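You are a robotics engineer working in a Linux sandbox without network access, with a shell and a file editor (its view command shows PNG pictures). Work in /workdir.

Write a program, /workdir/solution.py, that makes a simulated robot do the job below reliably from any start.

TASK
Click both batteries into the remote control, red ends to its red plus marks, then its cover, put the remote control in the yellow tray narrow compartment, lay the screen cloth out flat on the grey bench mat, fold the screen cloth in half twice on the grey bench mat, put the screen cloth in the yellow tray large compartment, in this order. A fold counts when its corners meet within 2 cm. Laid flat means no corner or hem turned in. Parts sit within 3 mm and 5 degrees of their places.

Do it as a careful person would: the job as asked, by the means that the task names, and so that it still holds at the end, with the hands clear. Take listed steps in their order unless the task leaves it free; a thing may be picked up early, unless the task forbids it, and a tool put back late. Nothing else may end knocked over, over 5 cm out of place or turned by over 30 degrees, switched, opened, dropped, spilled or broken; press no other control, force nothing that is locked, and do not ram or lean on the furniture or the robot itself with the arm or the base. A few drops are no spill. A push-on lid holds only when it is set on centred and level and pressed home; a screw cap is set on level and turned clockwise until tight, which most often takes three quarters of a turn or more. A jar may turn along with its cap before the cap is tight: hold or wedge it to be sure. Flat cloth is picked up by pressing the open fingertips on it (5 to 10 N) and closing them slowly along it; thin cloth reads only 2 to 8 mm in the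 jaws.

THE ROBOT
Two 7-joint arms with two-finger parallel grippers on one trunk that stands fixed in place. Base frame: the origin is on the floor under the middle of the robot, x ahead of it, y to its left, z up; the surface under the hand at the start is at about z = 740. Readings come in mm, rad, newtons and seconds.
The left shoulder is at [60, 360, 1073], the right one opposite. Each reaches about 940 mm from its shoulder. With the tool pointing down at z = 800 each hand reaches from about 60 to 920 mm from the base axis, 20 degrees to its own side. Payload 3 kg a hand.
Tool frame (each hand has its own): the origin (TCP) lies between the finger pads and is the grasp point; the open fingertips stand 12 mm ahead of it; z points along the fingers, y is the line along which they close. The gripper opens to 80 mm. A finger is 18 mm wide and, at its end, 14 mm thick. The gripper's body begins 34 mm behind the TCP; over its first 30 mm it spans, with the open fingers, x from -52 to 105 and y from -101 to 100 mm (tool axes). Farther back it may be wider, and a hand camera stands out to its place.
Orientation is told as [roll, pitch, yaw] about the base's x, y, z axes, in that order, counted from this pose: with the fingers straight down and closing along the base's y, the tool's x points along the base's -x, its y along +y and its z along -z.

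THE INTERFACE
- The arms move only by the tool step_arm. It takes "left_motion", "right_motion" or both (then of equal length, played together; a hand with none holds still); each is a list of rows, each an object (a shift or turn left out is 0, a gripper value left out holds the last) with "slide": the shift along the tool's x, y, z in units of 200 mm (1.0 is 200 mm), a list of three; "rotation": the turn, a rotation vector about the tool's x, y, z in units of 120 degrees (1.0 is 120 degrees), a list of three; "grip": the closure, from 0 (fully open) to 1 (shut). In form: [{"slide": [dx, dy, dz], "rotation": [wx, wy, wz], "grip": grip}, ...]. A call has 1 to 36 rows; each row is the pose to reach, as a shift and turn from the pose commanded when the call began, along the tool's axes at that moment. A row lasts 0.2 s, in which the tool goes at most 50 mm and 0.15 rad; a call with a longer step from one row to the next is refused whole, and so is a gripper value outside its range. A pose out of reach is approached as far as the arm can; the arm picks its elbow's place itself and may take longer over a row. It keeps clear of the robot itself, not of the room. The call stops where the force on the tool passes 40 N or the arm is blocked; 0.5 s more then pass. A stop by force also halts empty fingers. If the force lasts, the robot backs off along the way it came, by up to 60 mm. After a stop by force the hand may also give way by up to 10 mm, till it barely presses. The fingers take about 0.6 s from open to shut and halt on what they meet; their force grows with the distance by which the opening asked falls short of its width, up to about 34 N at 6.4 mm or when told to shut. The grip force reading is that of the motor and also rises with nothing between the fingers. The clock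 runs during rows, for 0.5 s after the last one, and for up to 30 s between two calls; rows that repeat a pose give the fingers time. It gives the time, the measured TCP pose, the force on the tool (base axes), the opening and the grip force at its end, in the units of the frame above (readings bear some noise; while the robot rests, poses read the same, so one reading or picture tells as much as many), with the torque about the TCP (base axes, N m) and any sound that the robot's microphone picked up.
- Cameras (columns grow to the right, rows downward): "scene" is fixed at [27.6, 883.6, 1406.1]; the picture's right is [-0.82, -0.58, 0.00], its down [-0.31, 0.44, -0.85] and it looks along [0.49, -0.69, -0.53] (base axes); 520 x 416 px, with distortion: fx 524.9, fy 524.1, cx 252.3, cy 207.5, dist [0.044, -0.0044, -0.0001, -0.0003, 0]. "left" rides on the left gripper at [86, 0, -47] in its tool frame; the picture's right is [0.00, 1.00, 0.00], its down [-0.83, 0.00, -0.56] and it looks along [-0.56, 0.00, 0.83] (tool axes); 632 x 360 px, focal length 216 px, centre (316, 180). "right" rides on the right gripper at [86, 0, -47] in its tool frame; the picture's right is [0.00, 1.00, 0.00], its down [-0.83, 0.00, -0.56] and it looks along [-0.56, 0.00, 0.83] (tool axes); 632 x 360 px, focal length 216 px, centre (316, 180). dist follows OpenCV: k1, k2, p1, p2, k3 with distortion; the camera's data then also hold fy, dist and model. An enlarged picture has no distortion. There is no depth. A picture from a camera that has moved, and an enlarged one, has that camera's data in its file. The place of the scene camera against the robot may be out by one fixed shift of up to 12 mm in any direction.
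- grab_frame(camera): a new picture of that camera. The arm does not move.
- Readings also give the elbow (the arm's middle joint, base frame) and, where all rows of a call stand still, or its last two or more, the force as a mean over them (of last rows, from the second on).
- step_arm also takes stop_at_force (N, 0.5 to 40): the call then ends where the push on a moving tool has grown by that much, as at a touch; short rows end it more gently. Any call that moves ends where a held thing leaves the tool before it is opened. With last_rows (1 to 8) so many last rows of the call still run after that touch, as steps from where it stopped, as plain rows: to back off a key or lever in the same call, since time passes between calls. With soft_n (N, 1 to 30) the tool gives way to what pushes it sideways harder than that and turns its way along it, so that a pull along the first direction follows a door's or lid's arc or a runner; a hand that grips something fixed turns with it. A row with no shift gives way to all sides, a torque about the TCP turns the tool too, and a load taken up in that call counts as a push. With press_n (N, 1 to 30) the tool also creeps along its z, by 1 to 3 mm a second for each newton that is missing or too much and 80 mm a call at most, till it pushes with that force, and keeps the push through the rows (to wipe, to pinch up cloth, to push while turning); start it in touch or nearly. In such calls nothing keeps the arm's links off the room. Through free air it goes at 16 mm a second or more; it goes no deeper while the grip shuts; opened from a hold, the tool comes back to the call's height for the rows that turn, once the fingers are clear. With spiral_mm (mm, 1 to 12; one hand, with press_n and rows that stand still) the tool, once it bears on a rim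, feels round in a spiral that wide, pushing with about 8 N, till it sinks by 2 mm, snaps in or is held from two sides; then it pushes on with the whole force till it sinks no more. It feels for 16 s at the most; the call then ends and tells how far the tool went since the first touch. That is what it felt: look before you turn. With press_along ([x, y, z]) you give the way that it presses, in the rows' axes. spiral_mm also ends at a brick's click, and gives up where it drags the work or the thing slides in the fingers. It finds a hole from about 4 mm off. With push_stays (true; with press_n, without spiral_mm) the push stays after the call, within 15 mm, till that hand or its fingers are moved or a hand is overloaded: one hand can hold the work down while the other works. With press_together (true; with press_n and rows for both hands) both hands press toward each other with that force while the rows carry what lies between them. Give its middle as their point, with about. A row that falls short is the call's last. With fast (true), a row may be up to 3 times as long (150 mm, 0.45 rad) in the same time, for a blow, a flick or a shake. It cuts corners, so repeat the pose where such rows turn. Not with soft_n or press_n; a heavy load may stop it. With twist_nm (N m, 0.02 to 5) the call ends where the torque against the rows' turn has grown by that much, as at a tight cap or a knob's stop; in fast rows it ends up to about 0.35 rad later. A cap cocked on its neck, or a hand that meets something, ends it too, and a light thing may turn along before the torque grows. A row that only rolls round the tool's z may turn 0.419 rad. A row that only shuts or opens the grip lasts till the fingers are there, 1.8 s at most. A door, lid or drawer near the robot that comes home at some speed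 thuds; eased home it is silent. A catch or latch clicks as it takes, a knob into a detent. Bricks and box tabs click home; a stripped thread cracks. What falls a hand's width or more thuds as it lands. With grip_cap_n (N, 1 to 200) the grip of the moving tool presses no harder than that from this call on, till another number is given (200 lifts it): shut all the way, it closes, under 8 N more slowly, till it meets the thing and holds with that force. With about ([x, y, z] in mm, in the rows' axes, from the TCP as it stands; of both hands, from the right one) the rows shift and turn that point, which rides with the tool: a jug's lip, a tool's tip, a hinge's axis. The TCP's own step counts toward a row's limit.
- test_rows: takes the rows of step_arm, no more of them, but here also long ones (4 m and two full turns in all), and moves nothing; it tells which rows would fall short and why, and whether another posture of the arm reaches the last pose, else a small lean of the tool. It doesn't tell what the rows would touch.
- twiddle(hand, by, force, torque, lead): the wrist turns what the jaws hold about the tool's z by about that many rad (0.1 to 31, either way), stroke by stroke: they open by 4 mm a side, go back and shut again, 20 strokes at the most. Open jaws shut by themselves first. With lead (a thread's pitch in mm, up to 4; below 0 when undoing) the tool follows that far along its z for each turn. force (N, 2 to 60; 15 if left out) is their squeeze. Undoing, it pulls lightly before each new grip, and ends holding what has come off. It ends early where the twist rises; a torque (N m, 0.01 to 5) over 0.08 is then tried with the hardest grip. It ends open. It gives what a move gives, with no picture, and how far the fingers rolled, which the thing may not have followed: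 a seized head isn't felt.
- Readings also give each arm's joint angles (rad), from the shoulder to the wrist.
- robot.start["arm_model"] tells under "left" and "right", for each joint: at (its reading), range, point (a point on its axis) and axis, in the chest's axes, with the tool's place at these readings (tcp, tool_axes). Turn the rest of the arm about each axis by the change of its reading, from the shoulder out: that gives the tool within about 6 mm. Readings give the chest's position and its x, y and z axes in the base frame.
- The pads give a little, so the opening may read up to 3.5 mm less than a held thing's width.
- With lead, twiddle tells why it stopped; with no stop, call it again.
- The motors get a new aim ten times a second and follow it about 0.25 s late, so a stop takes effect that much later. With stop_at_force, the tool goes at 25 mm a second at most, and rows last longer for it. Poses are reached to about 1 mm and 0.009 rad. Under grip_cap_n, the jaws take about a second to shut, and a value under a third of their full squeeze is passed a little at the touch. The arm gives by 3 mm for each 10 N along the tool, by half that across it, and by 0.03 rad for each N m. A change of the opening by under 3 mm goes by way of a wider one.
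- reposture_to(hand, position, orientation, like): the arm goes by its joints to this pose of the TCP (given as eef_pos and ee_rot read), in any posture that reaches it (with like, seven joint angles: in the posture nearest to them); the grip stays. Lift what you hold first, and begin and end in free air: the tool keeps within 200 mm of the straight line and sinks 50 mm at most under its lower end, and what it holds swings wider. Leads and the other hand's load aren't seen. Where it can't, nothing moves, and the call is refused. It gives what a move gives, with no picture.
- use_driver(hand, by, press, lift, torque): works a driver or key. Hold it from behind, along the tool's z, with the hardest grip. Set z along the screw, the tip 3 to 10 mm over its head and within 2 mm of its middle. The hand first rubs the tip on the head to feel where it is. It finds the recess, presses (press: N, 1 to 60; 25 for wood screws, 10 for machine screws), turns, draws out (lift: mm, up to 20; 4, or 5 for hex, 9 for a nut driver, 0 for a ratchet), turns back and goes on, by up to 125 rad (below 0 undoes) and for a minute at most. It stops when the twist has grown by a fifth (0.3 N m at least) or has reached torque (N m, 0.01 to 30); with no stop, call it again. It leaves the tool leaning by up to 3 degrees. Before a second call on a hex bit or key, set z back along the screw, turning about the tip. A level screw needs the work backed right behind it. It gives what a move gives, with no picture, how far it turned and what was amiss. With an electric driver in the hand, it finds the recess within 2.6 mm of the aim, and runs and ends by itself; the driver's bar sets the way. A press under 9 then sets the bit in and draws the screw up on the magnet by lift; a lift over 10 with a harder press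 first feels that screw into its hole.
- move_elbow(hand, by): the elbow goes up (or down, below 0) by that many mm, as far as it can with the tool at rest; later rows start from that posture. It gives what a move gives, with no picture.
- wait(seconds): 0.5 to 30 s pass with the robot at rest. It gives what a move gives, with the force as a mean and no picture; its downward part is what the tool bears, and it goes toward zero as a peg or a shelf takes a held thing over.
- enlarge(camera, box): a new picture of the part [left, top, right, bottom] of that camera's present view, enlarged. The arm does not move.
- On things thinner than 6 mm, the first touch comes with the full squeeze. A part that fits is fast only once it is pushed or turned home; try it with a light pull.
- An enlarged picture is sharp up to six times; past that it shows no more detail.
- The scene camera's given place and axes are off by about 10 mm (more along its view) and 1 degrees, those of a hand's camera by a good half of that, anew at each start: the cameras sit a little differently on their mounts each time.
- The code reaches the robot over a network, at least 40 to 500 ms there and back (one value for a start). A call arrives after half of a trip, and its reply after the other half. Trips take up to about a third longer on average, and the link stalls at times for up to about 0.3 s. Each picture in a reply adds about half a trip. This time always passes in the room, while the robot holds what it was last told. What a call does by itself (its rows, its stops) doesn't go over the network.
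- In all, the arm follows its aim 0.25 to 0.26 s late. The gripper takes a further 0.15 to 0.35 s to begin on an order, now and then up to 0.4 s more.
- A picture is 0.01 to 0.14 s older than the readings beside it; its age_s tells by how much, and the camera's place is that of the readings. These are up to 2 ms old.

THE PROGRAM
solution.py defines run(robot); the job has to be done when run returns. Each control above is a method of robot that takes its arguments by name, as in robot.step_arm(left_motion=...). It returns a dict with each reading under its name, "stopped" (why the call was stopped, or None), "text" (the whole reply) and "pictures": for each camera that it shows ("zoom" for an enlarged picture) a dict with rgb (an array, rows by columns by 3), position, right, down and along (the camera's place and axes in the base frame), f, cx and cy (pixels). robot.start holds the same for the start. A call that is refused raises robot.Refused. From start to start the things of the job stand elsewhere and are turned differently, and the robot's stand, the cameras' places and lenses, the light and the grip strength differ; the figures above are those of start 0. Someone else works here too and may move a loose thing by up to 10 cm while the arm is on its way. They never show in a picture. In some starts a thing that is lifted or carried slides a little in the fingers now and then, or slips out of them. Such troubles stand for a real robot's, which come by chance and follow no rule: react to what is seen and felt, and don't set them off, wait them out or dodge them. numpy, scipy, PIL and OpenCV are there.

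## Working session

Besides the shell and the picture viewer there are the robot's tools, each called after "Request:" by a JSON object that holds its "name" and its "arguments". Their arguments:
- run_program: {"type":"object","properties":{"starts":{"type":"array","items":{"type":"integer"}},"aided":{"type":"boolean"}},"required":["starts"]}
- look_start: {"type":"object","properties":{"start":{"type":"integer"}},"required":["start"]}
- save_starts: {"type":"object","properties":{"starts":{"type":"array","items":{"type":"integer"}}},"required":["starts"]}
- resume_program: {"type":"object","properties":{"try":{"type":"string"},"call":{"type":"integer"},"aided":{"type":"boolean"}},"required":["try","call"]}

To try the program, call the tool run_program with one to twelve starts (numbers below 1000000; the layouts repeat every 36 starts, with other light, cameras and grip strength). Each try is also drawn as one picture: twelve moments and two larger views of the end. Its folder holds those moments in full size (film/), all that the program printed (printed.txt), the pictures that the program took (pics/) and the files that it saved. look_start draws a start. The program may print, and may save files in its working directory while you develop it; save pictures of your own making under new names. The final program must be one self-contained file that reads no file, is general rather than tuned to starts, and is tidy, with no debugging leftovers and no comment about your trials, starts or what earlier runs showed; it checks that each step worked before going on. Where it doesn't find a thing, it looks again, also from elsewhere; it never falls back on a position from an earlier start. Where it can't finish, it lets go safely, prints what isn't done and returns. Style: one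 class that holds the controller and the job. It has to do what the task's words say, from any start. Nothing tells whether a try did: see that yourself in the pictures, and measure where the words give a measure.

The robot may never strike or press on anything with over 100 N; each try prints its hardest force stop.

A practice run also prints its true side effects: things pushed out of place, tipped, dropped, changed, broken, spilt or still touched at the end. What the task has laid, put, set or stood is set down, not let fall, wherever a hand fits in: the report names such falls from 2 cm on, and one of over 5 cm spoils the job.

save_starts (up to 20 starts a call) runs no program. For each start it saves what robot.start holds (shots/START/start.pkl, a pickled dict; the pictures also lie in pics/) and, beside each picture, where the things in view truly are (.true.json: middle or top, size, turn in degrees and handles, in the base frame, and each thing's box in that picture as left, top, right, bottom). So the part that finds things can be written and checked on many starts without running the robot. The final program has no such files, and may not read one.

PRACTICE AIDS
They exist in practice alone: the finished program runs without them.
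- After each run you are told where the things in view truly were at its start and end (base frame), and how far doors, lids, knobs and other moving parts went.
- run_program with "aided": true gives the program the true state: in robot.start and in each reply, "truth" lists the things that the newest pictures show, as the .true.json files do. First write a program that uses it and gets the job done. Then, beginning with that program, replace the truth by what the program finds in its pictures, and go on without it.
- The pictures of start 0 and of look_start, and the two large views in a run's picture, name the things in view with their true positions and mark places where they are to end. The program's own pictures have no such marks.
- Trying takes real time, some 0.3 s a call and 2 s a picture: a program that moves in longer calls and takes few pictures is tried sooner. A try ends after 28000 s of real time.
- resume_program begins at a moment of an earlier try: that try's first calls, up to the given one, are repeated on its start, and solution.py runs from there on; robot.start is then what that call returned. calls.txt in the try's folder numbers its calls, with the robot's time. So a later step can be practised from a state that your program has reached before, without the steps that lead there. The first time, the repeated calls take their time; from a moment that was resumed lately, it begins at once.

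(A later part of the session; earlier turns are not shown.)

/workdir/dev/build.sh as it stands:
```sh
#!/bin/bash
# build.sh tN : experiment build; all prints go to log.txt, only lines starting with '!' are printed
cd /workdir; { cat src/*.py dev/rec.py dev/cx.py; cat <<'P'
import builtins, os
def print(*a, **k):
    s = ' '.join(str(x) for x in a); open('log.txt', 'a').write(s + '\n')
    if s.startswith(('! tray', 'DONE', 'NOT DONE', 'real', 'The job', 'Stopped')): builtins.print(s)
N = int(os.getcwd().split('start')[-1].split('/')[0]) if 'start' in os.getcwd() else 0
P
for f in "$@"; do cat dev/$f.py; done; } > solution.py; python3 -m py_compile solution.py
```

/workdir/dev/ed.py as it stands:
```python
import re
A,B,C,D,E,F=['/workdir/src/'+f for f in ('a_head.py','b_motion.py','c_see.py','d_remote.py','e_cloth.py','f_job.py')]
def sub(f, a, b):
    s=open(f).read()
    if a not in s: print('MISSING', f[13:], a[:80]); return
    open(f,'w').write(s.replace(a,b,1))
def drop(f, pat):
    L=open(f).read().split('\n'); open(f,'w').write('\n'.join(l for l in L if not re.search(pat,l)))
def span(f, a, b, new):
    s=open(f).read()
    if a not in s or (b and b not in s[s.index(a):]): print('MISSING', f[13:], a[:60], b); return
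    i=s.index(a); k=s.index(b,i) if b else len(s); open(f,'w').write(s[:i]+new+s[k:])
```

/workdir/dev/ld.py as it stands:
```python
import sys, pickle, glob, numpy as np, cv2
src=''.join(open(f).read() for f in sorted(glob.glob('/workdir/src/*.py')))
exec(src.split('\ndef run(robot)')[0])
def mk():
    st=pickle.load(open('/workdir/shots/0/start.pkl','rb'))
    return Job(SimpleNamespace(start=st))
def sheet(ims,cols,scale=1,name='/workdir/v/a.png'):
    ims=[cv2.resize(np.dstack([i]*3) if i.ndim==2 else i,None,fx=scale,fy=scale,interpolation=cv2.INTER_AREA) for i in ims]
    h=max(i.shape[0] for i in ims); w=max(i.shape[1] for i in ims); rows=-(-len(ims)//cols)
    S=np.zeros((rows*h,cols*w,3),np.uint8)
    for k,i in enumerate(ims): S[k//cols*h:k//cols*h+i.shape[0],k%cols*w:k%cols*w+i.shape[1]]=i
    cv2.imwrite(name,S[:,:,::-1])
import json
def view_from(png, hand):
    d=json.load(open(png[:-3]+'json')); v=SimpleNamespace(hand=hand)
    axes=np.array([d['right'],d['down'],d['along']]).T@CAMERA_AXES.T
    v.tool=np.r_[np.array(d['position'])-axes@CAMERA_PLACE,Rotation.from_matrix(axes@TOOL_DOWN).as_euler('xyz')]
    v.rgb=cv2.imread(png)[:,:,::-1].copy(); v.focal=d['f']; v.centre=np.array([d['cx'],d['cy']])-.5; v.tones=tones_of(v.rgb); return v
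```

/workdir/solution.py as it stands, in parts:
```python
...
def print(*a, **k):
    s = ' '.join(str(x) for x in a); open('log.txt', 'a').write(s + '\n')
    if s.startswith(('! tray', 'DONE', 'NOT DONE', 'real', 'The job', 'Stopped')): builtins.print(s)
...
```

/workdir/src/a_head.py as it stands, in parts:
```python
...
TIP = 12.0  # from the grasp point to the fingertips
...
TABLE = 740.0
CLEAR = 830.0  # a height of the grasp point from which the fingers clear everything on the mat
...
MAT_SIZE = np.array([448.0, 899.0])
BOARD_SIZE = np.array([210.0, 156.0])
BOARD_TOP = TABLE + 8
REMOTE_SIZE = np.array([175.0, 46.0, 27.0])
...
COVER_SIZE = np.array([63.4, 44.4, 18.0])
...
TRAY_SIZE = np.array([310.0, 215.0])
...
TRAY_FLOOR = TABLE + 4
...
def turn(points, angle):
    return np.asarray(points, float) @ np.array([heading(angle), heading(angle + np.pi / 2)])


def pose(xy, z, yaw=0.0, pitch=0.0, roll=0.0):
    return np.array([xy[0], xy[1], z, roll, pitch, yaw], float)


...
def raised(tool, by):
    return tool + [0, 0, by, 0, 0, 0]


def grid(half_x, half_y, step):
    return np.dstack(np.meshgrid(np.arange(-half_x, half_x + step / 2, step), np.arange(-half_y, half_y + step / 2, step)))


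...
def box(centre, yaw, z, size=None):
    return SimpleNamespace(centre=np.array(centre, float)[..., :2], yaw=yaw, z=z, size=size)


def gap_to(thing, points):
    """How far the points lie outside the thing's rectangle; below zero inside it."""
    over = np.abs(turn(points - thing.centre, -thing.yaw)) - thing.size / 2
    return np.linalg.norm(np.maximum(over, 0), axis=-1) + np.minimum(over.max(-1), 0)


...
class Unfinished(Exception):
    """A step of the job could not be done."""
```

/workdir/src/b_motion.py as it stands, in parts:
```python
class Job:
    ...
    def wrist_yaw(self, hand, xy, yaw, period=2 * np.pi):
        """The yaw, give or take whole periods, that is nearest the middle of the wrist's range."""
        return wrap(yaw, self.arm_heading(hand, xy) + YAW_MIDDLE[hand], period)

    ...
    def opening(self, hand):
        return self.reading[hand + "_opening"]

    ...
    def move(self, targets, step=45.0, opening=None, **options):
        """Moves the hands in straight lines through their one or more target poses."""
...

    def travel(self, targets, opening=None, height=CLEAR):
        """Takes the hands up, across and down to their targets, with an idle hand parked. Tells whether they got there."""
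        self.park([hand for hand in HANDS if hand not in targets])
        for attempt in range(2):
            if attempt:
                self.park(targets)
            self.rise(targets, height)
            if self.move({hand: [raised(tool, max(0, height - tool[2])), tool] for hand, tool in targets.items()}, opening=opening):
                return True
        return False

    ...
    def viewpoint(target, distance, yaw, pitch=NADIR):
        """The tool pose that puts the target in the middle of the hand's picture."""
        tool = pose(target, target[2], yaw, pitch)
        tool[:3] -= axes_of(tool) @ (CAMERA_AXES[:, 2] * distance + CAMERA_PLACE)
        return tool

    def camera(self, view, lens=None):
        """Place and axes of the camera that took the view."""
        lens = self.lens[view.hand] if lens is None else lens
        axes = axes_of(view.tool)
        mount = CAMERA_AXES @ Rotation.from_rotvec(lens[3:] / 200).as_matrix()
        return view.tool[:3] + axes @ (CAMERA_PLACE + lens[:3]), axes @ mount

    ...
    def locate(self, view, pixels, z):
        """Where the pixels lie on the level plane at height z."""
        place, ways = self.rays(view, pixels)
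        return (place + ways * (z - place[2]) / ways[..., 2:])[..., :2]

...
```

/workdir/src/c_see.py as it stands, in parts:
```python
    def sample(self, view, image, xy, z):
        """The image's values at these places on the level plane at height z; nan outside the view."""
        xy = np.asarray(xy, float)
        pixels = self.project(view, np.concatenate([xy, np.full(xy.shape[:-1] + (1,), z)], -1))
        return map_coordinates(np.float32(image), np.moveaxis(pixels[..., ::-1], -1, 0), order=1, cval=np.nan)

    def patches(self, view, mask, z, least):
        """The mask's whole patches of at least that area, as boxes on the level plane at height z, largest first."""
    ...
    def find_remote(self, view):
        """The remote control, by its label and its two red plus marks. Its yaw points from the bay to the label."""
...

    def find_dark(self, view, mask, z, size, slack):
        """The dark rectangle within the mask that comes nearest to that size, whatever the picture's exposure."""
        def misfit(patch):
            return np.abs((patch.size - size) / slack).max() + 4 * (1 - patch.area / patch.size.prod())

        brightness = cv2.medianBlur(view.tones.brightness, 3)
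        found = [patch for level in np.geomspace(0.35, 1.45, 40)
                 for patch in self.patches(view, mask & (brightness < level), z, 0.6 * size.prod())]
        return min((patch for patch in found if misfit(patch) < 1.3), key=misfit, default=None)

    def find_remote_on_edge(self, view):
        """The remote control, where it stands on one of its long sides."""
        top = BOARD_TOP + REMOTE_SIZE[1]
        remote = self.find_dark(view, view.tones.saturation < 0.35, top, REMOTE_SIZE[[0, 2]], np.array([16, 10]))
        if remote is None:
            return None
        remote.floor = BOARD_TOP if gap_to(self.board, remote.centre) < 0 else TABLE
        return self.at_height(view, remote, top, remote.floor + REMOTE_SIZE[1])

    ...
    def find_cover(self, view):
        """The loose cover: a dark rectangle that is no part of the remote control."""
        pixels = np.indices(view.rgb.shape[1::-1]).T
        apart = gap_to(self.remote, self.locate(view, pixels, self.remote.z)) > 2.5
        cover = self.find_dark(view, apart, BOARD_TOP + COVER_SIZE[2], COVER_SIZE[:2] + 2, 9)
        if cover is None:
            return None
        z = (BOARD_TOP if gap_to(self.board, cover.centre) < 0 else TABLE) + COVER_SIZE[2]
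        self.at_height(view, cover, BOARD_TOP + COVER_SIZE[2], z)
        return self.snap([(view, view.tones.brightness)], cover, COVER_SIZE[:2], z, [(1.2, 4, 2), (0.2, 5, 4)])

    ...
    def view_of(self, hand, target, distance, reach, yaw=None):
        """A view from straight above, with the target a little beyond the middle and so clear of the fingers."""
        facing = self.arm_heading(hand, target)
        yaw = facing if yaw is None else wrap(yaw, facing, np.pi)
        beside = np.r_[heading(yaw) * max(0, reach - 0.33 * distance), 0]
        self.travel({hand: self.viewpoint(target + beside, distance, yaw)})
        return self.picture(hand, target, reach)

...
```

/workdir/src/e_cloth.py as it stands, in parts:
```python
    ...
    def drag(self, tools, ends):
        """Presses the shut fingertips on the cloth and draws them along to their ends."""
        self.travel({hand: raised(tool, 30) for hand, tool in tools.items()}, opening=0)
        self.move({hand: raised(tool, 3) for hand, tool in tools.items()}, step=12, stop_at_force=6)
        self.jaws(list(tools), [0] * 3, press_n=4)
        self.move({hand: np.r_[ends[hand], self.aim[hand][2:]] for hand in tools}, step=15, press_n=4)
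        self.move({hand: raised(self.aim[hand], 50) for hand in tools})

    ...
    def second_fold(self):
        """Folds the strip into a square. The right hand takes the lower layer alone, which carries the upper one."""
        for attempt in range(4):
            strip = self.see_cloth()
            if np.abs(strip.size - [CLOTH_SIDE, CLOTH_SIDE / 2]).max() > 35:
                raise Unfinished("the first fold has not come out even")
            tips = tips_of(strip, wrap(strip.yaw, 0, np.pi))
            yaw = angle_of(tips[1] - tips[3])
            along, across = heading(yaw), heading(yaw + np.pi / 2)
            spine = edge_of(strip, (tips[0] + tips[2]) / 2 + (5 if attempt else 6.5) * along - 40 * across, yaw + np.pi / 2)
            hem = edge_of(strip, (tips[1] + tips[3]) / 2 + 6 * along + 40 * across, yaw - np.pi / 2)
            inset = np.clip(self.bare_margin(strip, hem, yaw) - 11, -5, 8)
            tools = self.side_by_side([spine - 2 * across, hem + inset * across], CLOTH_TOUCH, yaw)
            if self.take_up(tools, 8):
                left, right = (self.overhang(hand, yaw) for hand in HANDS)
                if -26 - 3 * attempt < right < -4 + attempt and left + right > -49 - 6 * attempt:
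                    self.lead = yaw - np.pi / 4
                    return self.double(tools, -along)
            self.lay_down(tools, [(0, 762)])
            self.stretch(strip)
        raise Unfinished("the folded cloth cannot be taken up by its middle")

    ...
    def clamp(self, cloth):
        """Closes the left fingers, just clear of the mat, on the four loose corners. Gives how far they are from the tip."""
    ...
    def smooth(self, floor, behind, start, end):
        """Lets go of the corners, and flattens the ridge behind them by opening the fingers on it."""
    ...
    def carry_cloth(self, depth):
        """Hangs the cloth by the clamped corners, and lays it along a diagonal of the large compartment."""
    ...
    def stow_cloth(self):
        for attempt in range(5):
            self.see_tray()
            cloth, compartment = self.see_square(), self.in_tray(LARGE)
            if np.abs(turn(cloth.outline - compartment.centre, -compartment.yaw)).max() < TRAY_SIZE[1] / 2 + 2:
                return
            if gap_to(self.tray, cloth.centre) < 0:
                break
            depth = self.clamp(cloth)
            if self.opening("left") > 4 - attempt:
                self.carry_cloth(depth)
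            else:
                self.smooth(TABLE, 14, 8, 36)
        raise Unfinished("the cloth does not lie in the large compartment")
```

```bash
cd /workdir && cat > /tmp/s.py <<'E'
exec(open('/workdir/dev/ld.py').read())
j=mk()
v=view_from('/workdir/runs/071_start5780/pics/147_zoom.png','right')
b=v.tones.brightness
print(b[100:330:6,300].round(2))
j.remote=box([419,-126],np.radians(42),775,REMOTE_SIZE[:2])
pixels = np.indices(v.rgb.shape[1::-1]).T
apart = gap_to(j.remote, j.locate(v, pixels, j.remote.z)) > 2.5
ims=[v.rgb]+[np.uint8(255*((b<l)&apart)) for l in (0.6,0.65,0.7,0.75,0.85)]
sheet(ims,3,0.6)
E
python3 /tmp/s.py
```

```text
[1.13 1.16 1.   0.99 0.91 0.68 0.69 0.68 0.68 0.68 0.66 0.68 0.61 0.61
 0.59 0.6  0.6  0.58 0.57 0.56 0.57 0.58 0.58 0.64 0.65 0.64 0.62 0.62
 0.62 0.64 0.67 0.69 0.81 0.86 0.88 0.94 0.99 1.06 1.1 ]
```

View /workdir/v/a.png

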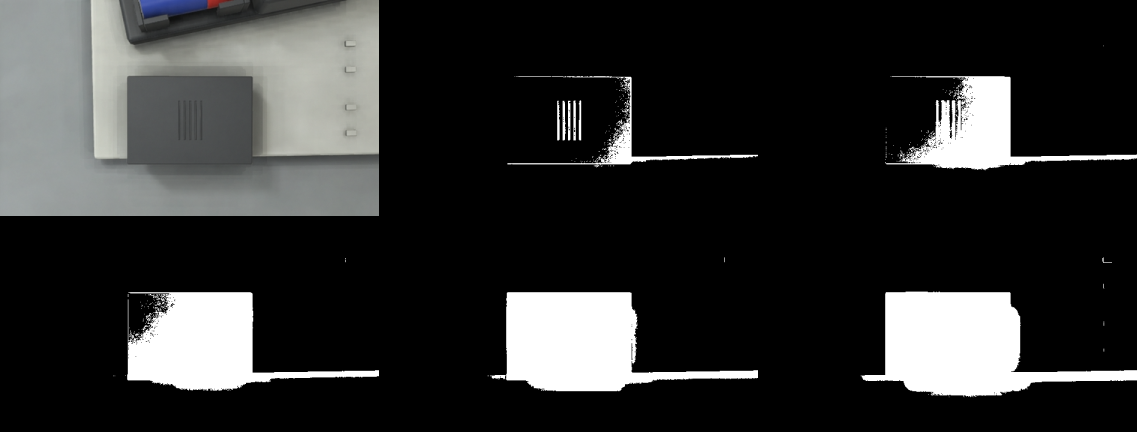

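```bash
cd /workdir && cat > /tmp/e.py <<'E'
exec(open('/workdir/dev/ed.py').read())
span(C, '''        brightness = cv2.medianBlur(view.tones.brightness, 3)''', '''        return min((patch for patch in found''', '''        thin = np.ones((int(3.5 * view.focal / (self.camera(view)[0][2] - z)) * 2 + 1,) * 2)
        darks = (np.uint8(mask & (view.tones.brightness < level)) for level in np.geomspace(0.35, 1.45, 30))
        found = [patch for dark in darks
                 for patch in self.patches(view, cv2.morphologyEx(dark, cv2.MORPH_OPEN, thin), z, 0.6 * size.prod())]
''')
sub(C, "COVER_SIZE[:2] + 2, 9)", "COVER_SIZE[:2] + 1, 11)")
sub(C, "[(1.2, 4, 2), (0.2, 5, 4)]", "[(1.2, 6, 3), (0.2, 5, 4)]")
sub(C, "        if cover is None:\n", "        if cover is None or gap_to(self.mat, cover.centre) > 20:\n")
E
python3 /tmp/e.py
cat > /tmp/s.py <<'E'
exec(open('/workdir/dev/ld.py').read())
import time
j=mk(); j.mat=box([480,111],0,740,MAT_SIZE)
for n,rem,brd in ((5780,([419,-126],42),([431,-146],32)),(5854,([521,47],-25),([497,2],-19))):
    fs=sorted(glob.glob(f'/workdir/runs/071_start{n}/pics/*_zoom.png'), key=lambda f:int(f.split('/')[-1].split('_')[0]))
    j.remote=box(rem[0],np.radians(rem[1]),775,REMOTE_SIZE[:2]); j.board=box(brd[0],np.radians(brd[1]),748,BOARD_SIZE)
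    for f in fs[-10:]:
        v=view_from(f,'right'); t=time.time()
        r=j.find_cover(v); t=time.time()-t; e=j.find_remote_on_edge(v)
        print(f[-12:],round(j.camera(v)[0][2]), r and (r.centre.round(1).tolist(),round(np.degrees(r.yaw)),round(float(r.score),2)), '%.2f'%t, e and (e.centre.round(), e.size.round()))
for d in sorted(glob.glob('/workdir/runs/071_start*'))+['/workdir/runs/070_start20']:
    fs=sorted(glob.glob(d+'/pics/*_zoom.png'), key=lambda f:int(f.split('/')[-1].split('_')[0]))
    s=''; j.remote=box([0,0],0,775,np.zeros(2))
    for f in fs[:1]+fs[7:26]:
        v=view_from(f,'right'); e=j.find_remote_on_edge(v); r=j.find_remote(v)
        if e: s+=' E%s %s %s %s'%(f[-12:-9],e.centre.round(),e.size.round(),bool(r))
        if r: j.remote=r
        c=j.find_cover(v)
        if c: s+=' c%s(%d %d)'%(f[-12:-9],*c.centre)
    print(d[-9:],s)
E
python3 /tmp/s.py
```

```text
132_zoom.png 938 None 0.08 None
134_zoom.png 938 None 0.07 None
136_zoom.png 929 ([412.7, -213.7], 30, 0.12) 0.12 None
138_zoom.png 1084 ([405.7, -227.9], 30, 0.1) 0.13 None
141_zoom.png 1084 None 0.07 None
143_zoom.png 1085 None 0.07 None
145_zoom.png 1084 ([412.9, -236.7], 30, 0.09) 0.12 None
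147_zoom.png 931 ([411.5, -213.8], 30, 0.12) 0.12 None
150_zoom.png 1085 None 0.11 None
153_zoom.png 1087 None 0.09 None
142_zoom.png 940 None 0.08 None
147_zoom.png 930 ([438.0, -13.2], 155, 0.13) 0.12 None
149_zoom.png 1086 ([436.9, -13.1], 156, 0.09) 0.12 None
152_zoom.png 1087 ([446.8, -11.5], 155, 0.14) 0.13 None
156_zoom.png 931 ([437.1, -15.0], 155, 0.14) 0.14 None
158_zoom.png 1086 ([440.9, -21.2], 155, 0.13) 0.13 None
162_zoom.png 1087 ([443.9, -18.9], 156, 0.16) 0.15 None
165_zoom.png 930 ([436.9, -14.9], 155, 0.14) 0.13 None
170_zoom.png 1086 ([442.8, -16.2], 156, 0.09) 0.11 None
173_zoom.png 1086 None 0.09 None
start5780  c004(391 -213) c024(399 -222) E029 [ 410. -115.] [172.  26.] False c029(407 -217) c032(400 -209) c037(410 -197) E040 [ 405. -125.] [170.  33.] False c040(391 -225) E043 [ 408. -108.] [177.  29.] False
start5814  c004(551 -154) c028(552 -163) c033(555 -162) c036(548 -156) c038(548 -164) c112(547 -156)
start5854  c004(441 -22) c026(445 -13) c028(435 -12) c033(446 -21) c147(437 -13) c149(436 -13) c152(446 -11)
start5868  c004(409 -281) c025(405 -281) c027(398 -271) c030(403 -277) c032(399 -286) c035(407 -280) c131(400 -286)
start5918  c004(398 -189) c025(396 -187) c027(392 -183) c030(395 -188) c112(402 -185) c114(406 -163) c116(392 -184)
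start5941  c004(463 -219) c024(461 -222) c027(471 -224) c029(465 -218) c034(460 -222) c106(459 -216) c156(459 -218)
start5981  c004(478 -224) c024(485 -230) c029(481 -224) c032(487 -221) c034(485 -222) c108(480 -225)
start6020  c004(410 -216) c024(411 -214) c027(421 -222) c029(420 -216) c039(511 -292) c128(418 -223)
start6060  c004(515 -143) c024(513 -131) c027(501 -121) c029(511 -131) c032(510 -145) c034(520 -124) c036(513 -130) c039(505 -122) c041(511 -131) c044(512 -141) c046(516 -127)
start6110  c004(461 -210) c027(488 -219) c029(482 -208) c032(467 -207) c037(485 -216) c109(469 -213)
start6149  c004(445 -230) c024(450 -231) c027(469 -236) c029(460 -232) c034(453 -238) c037(457 -239) c110(453 -237)
start6189  c004(460 -153) c024(465 -160) c029(460 -155) c032(461 -155) c034(462 -165) c108(461 -157)
0_start20  c004(401 -206) c025(405 -213) E030 [ 417. -113.] [166.  25.] False c030(412 -212) c032(411 -207) c035(409 -206) c038(403 -212) c041(409 -206) E044 [ 411. -116.] [176.  27.] False c048(313 158) c052(410 -206) c073(326 166) c077(410 -206) c092(408 -206) c096(412 -201) c100(402 -204) c102(408 -205) c105(398 -209)
```

```bash
cd /workdir && cat > /tmp/e.py <<'E'
exec(open('/workdir/dev/ed.py').read())
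sub(C, '''    def find_dark(self, view, mask, z, size, slack):
        """The dark rectangle within the mask''', '''    def find_dark(self, view, z, size, slack, mask=True):
        """The dark grey rectangle within the mask''')
sub(C, '''        darks = (np.uint8(mask & (view.tones.brightness < level))''', '''        grey = mask & (view.tones.saturation < 0.35)
        darks = (np.uint8(grey & (view.tones.brightness < level))''')
sub(C, "self.find_dark(view, view.tones.saturation < 0.35, top, REMOTE_SIZE[[0, 2]], np.array([16, 10]))", "self.find_dark(view, top, REMOTE_SIZE[[0, 2]], np.array([16, 10]))")
sub(C, "self.find_dark(view, apart, BOARD_TOP + COVER_SIZE[2], COVER_SIZE[:2] + 1, 11)", "self.find_dark(view, BOARD_TOP + COVER_SIZE[2], COVER_SIZE[:2] + 1, 11, apart)")
sub(B, "def travel(self, targets, opening=None, height=CLEAR):", "def travel(self, targets, opening=None, height=CLEAR, slack=0):")
sub(B, '''            if self.move({hand: [raised(tool, max(0, height - tool[2])), tool] for hand, tool in targets.items()}, opening=opening):
                return True
''', '''            ways = {hand: [raised(tool, max(0, height - tool[2])), tool] for hand, tool in targets.items()}
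            if self.move(ways, opening=opening) or all(np.abs(self.aim[hand] - tool).max() < slack for hand, tool in targets.items()):
                return True
''')
sub(C, "self.travel({hand: self.viewpoint(target + beside, distance, yaw)})", "self.travel({hand: self.viewpoint(target + beside, distance, yaw)}, slack=0.1 * distance)")
sub(E, "(5 if attempt else 6.5) * along", "(7.5 if attempt else 8.5) * along")
sub(E, "(tips[1] + tips[3]) / 2 + 6 * along", "(tips[1] + tips[3]) / 2 + 6.5 * along")
sub(E, "right < -4 + attempt and left + right > -49 - 6 * attempt", "right < -6 + 1.5 * attempt and left + right > -52 - 6 * attempt")
span(E, '''            if np.abs(turn(cloth.outline - compartment.centre''', '''        raise Unfinished("the cloth does not lie in the large''', '''            if np.abs(turn(cloth.outline - compartment.centre, -compartment.yaw)).max() < TRAY_SIZE[1] / 2 + 9:
                return
            if gap_to(self.tray, cloth.centre) < 0:
                yaw = self.wrist_yaw("left", cloth.centre, compartment.yaw, np.pi / 2)
                self.drag({"left": pose(cloth.centre, TRAY_FLOOR + TIP + 5, yaw)}, {"left": compartment.centre})
                continue
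            depth = self.clamp(cloth)
            if self.opening("left") > 4 - attempt:
                self.carry_cloth(depth)
            else:
                self.smooth(TABLE, 14, 8, 36)
''')
E
python3 /tmp/e.py; python3 /tmp/s.py | tail -14 | cut -c1-250; dev/build.sh tr full
cp /tmp/t.py dev/table.py
python3 -c "
L=[20,22,2,4,7,9,10,13,15,21,23,28]
print([36*(172+i)+l for i,l in enumerate(L)])"
```

```text
173_zoom.png 1086 None 0.07 None
start5780  c004(391 -213) c024(399 -222) E029 [ 410. -115.] [172.  26.] False c029(407 -217) c032(400 -209) c037(410 -197) E040 [ 405. -125.] [170.  33.] False c040(391 -225) E043 [ 408. -108.] [177.  29.] False
start5814  c004(551 -154) c028(552 -163) c033(555 -162) c036(548 -156) c038(548 -164) c112(547 -156)
start5854  c004(441 -22) c026(445 -13) c028(435 -12) c033(446 -21) c147(437 -13) c149(436 -13) c152(446 -11)
start5868  c004(409 -281) c025(405 -281) c027(398 -271) c030(403 -277) c032(399 -286) c035(407 -280) c131(400 -286)
start5918  c004(398 -189) c025(396 -187) c027(392 -183) c030(395 -188) c112(402 -185) c114(407 -164) c116(392 -184)
start5941  c004(463 -219) c024(461 -222) c027(471 -224) c029(465 -218) c034(460 -222) c106(459 -216) c156(459 -218)
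start5981  c004(478 -224) c024(485 -230) c029(481 -224) c032(487 -221) c034(485 -222) c108(480 -225)
start6020  c024(411 -214) c027(421 -222) c029(420 -216) c128(418 -223)
start6060  c004(515 -143) c024(513 -131) c027(501 -121) c029(511 -131) c032(510 -145) c034(520 -124) c036(513 -130) c039(505 -122) c041(511 -131) c044(512 -141) c046(516 -127)
start6110  c004(461 -210) c027(488 -219) c029(482 -208) c032(467 -207) c037(485 -216) c109(469 -213) c139(252 383)
start6149  c004(445 -230) c024(450 -231) c027(469 -236) c029(460 -232) c034(453 -238) c037(457 -239) c110(453 -237)
start6189  c004(460 -153) c024(465 -160) c029(460 -155) c032(461 -155) c034(462 -165) c108(461 -157)
0_start20  c004(401 -206) c025(405 -213) E030 [ 417. -113.] [166.  25.] False c030(412 -212) c032(411 -207) c035(409 -206) c038(403 -212) c041(409 -206) E044 [ 411. -116.] [176.  27.] False c048(313 158) c073(326 166) c077(410 -206) c092(408 -206) c0
[6212, 6250, 6266, 6304, 6343, 6381, 6418, 6457, 6495, 6537, 6575, 6616]
```

```bash
cd /workdir && cat > /tmp/s2.py <<'E'
exec(open('/workdir/dev/ld.py').read())
j=mk(); j.mat=box([480,111],0,740,MAT_SIZE); j.board=box([481,-233],np.radians(125),748,BOARD_SIZE)
v=view_from('/workdir/runs/071_start6020/pics/004_zoom.png','right')
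P=np.array([410,-216])+grid(12,12,1)
s=j.sample(v,v.tones.saturation,P,766); print(np.percentile(s,[5,50,95,100]), np.median(j.sample(v,v.tones.brightness,P,766)))
for f in ('/workdir/runs/070_start20/pics/048_zoom.png','/workdir/runs/071_start6110/pics/139_zoom.png'):
    v=view_from(f,'right'); j.remote=box([0,0],0,775,np.zeros(2)); c=j.find_cover(v); print(c and (c.centre,c.score))
E
python3 /tmp/s2.py
```

```text
[0.00745528 0.01490897 0.0262413  0.03776525] 0.63174355
(array([313.64720969, 158.80956829]), np.float32(0.07824518))
(array([252.18260405, 383.28162361]), np.float32(0.07523933))
```

```bash
cd /workdir && cat > /tmp/e.py <<'E'
exec(open('/workdir/dev/ed.py').read())
span(C, '''        pixels = np.indices(view.rgb.shape[1::-1]).T''', '''        z = (BOARD_TOP if gap_to(self.board, cover.centre)''', '''        places = self.locate(view, np.indices(view.rgb.shape[1::-1]).T, self.remote.z)
        apart = (gap_to(self.remote, places) > 2.5) & (gap_to(self.mat, places) < 0)
        cover = self.find_dark(view, BOARD_TOP + COVER_SIZE[2], COVER_SIZE[:2] + 1, 11, apart)
        if cover is None:
            return None
''')
E
python3 /tmp/e.py; python3 /tmp/s.py | tail -33 | cut -c1-200 | grep -v None.0; dev/build.sh tr full
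```

```text
136_zoom.png 929 ([412.7, -213.7], 30, 0.12) 0.15 None
138_zoom.png 1084 ([405.7, -227.9], 30, 0.1) 0.15 None
145_zoom.png 1084 ([412.9, -236.7], 30, 0.09) 0.14 None
147_zoom.png 931 ([411.5, -213.8], 30, 0.12) 0.15 None
147_zoom.png 930 ([438.0, -13.2], 155, 0.13) 0.15 None
149_zoom.png 1086 ([436.9, -13.1], 156, 0.09) 0.15 None
152_zoom.png 1087 ([446.8, -11.5], 155, 0.14) 0.17 None
156_zoom.png 931 ([437.1, -15.0], 155, 0.14) 0.15 None
158_zoom.png 1086 ([440.9, -21.2], 155, 0.13) 0.14 None
162_zoom.png 1087 ([443.9, -18.9], 156, 0.16) 0.16 None
165_zoom.png 930 ([436.9, -14.9], 155, 0.14) 0.15 None
170_zoom.png 1086 ([442.8, -16.2], 156, 0.09) 0.14 None
start5780  c004(391 -213) c024(399 -222) E029 [ 410. -115.] [172.  26.] False c029(407 -217) c032(400 -209) c037(410 -197) E040 [ 405. -125.] [170.  33.] False c040(391 -225) E043 [ 408. -108.] [177. 
start5814  c004(551 -154) c028(552 -163) c033(555 -162) c036(548 -156) c038(548 -164) c112(547 -156)
start5854  c004(441 -22) c026(445 -13) c028(435 -12) c033(446 -21) c147(437 -13) c149(436 -13) c152(446 -11)
start5868  c004(409 -281) c025(405 -281) c027(398 -271) c030(403 -277) c032(399 -286) c035(407 -280) c131(400 -286)
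start5918  c004(398 -189) c025(396 -187) c027(392 -183) c030(395 -188) c112(402 -185) c114(284 65) c116(392 -184)
start5941  c004(463 -219) c024(461 -222) c027(471 -224) c029(465 -218) c034(460 -222) c106(459 -216) c156(459 -218)
start5981  c004(478 -224) c024(485 -230) c029(481 -224) c032(487 -221) c034(485 -222) c108(480 -225)
start6020  c004(410 -216) c024(411 -214) c027(421 -222) c029(420 -216) c128(418 -223)
start6060  c004(515 -143) c024(513 -131) c027(501 -121) c029(511 -131) c032(510 -145) c034(520 -124) c036(513 -130) c039(505 -122) c041(511 -131) c044(512 -141) c046(516 -127)
start6110  c004(461 -210) c027(488 -219) c029(482 -208) c032(467 -207) c037(485 -216) c109(469 -213) c139(252 389)
start6149  c004(445 -230) c024(450 -231) c027(469 -236) c029(460 -232) c034(453 -238) c037(457 -239) c110(453 -237)
start6189  c004(460 -153) c024(465 -160) c029(460 -155) c032(461 -155) c034(462 -165) c108(461 -157)
0_start20  c004(401 -206) c025(405 -213) E030 [ 417. -113.] [166.  25.] False c030(412 -212) c032(411 -207) c035(409 -206) c038(403 -212) c041(409 -206) E044 [ 411. -116.] [176.  27.] False c048(313 1
```

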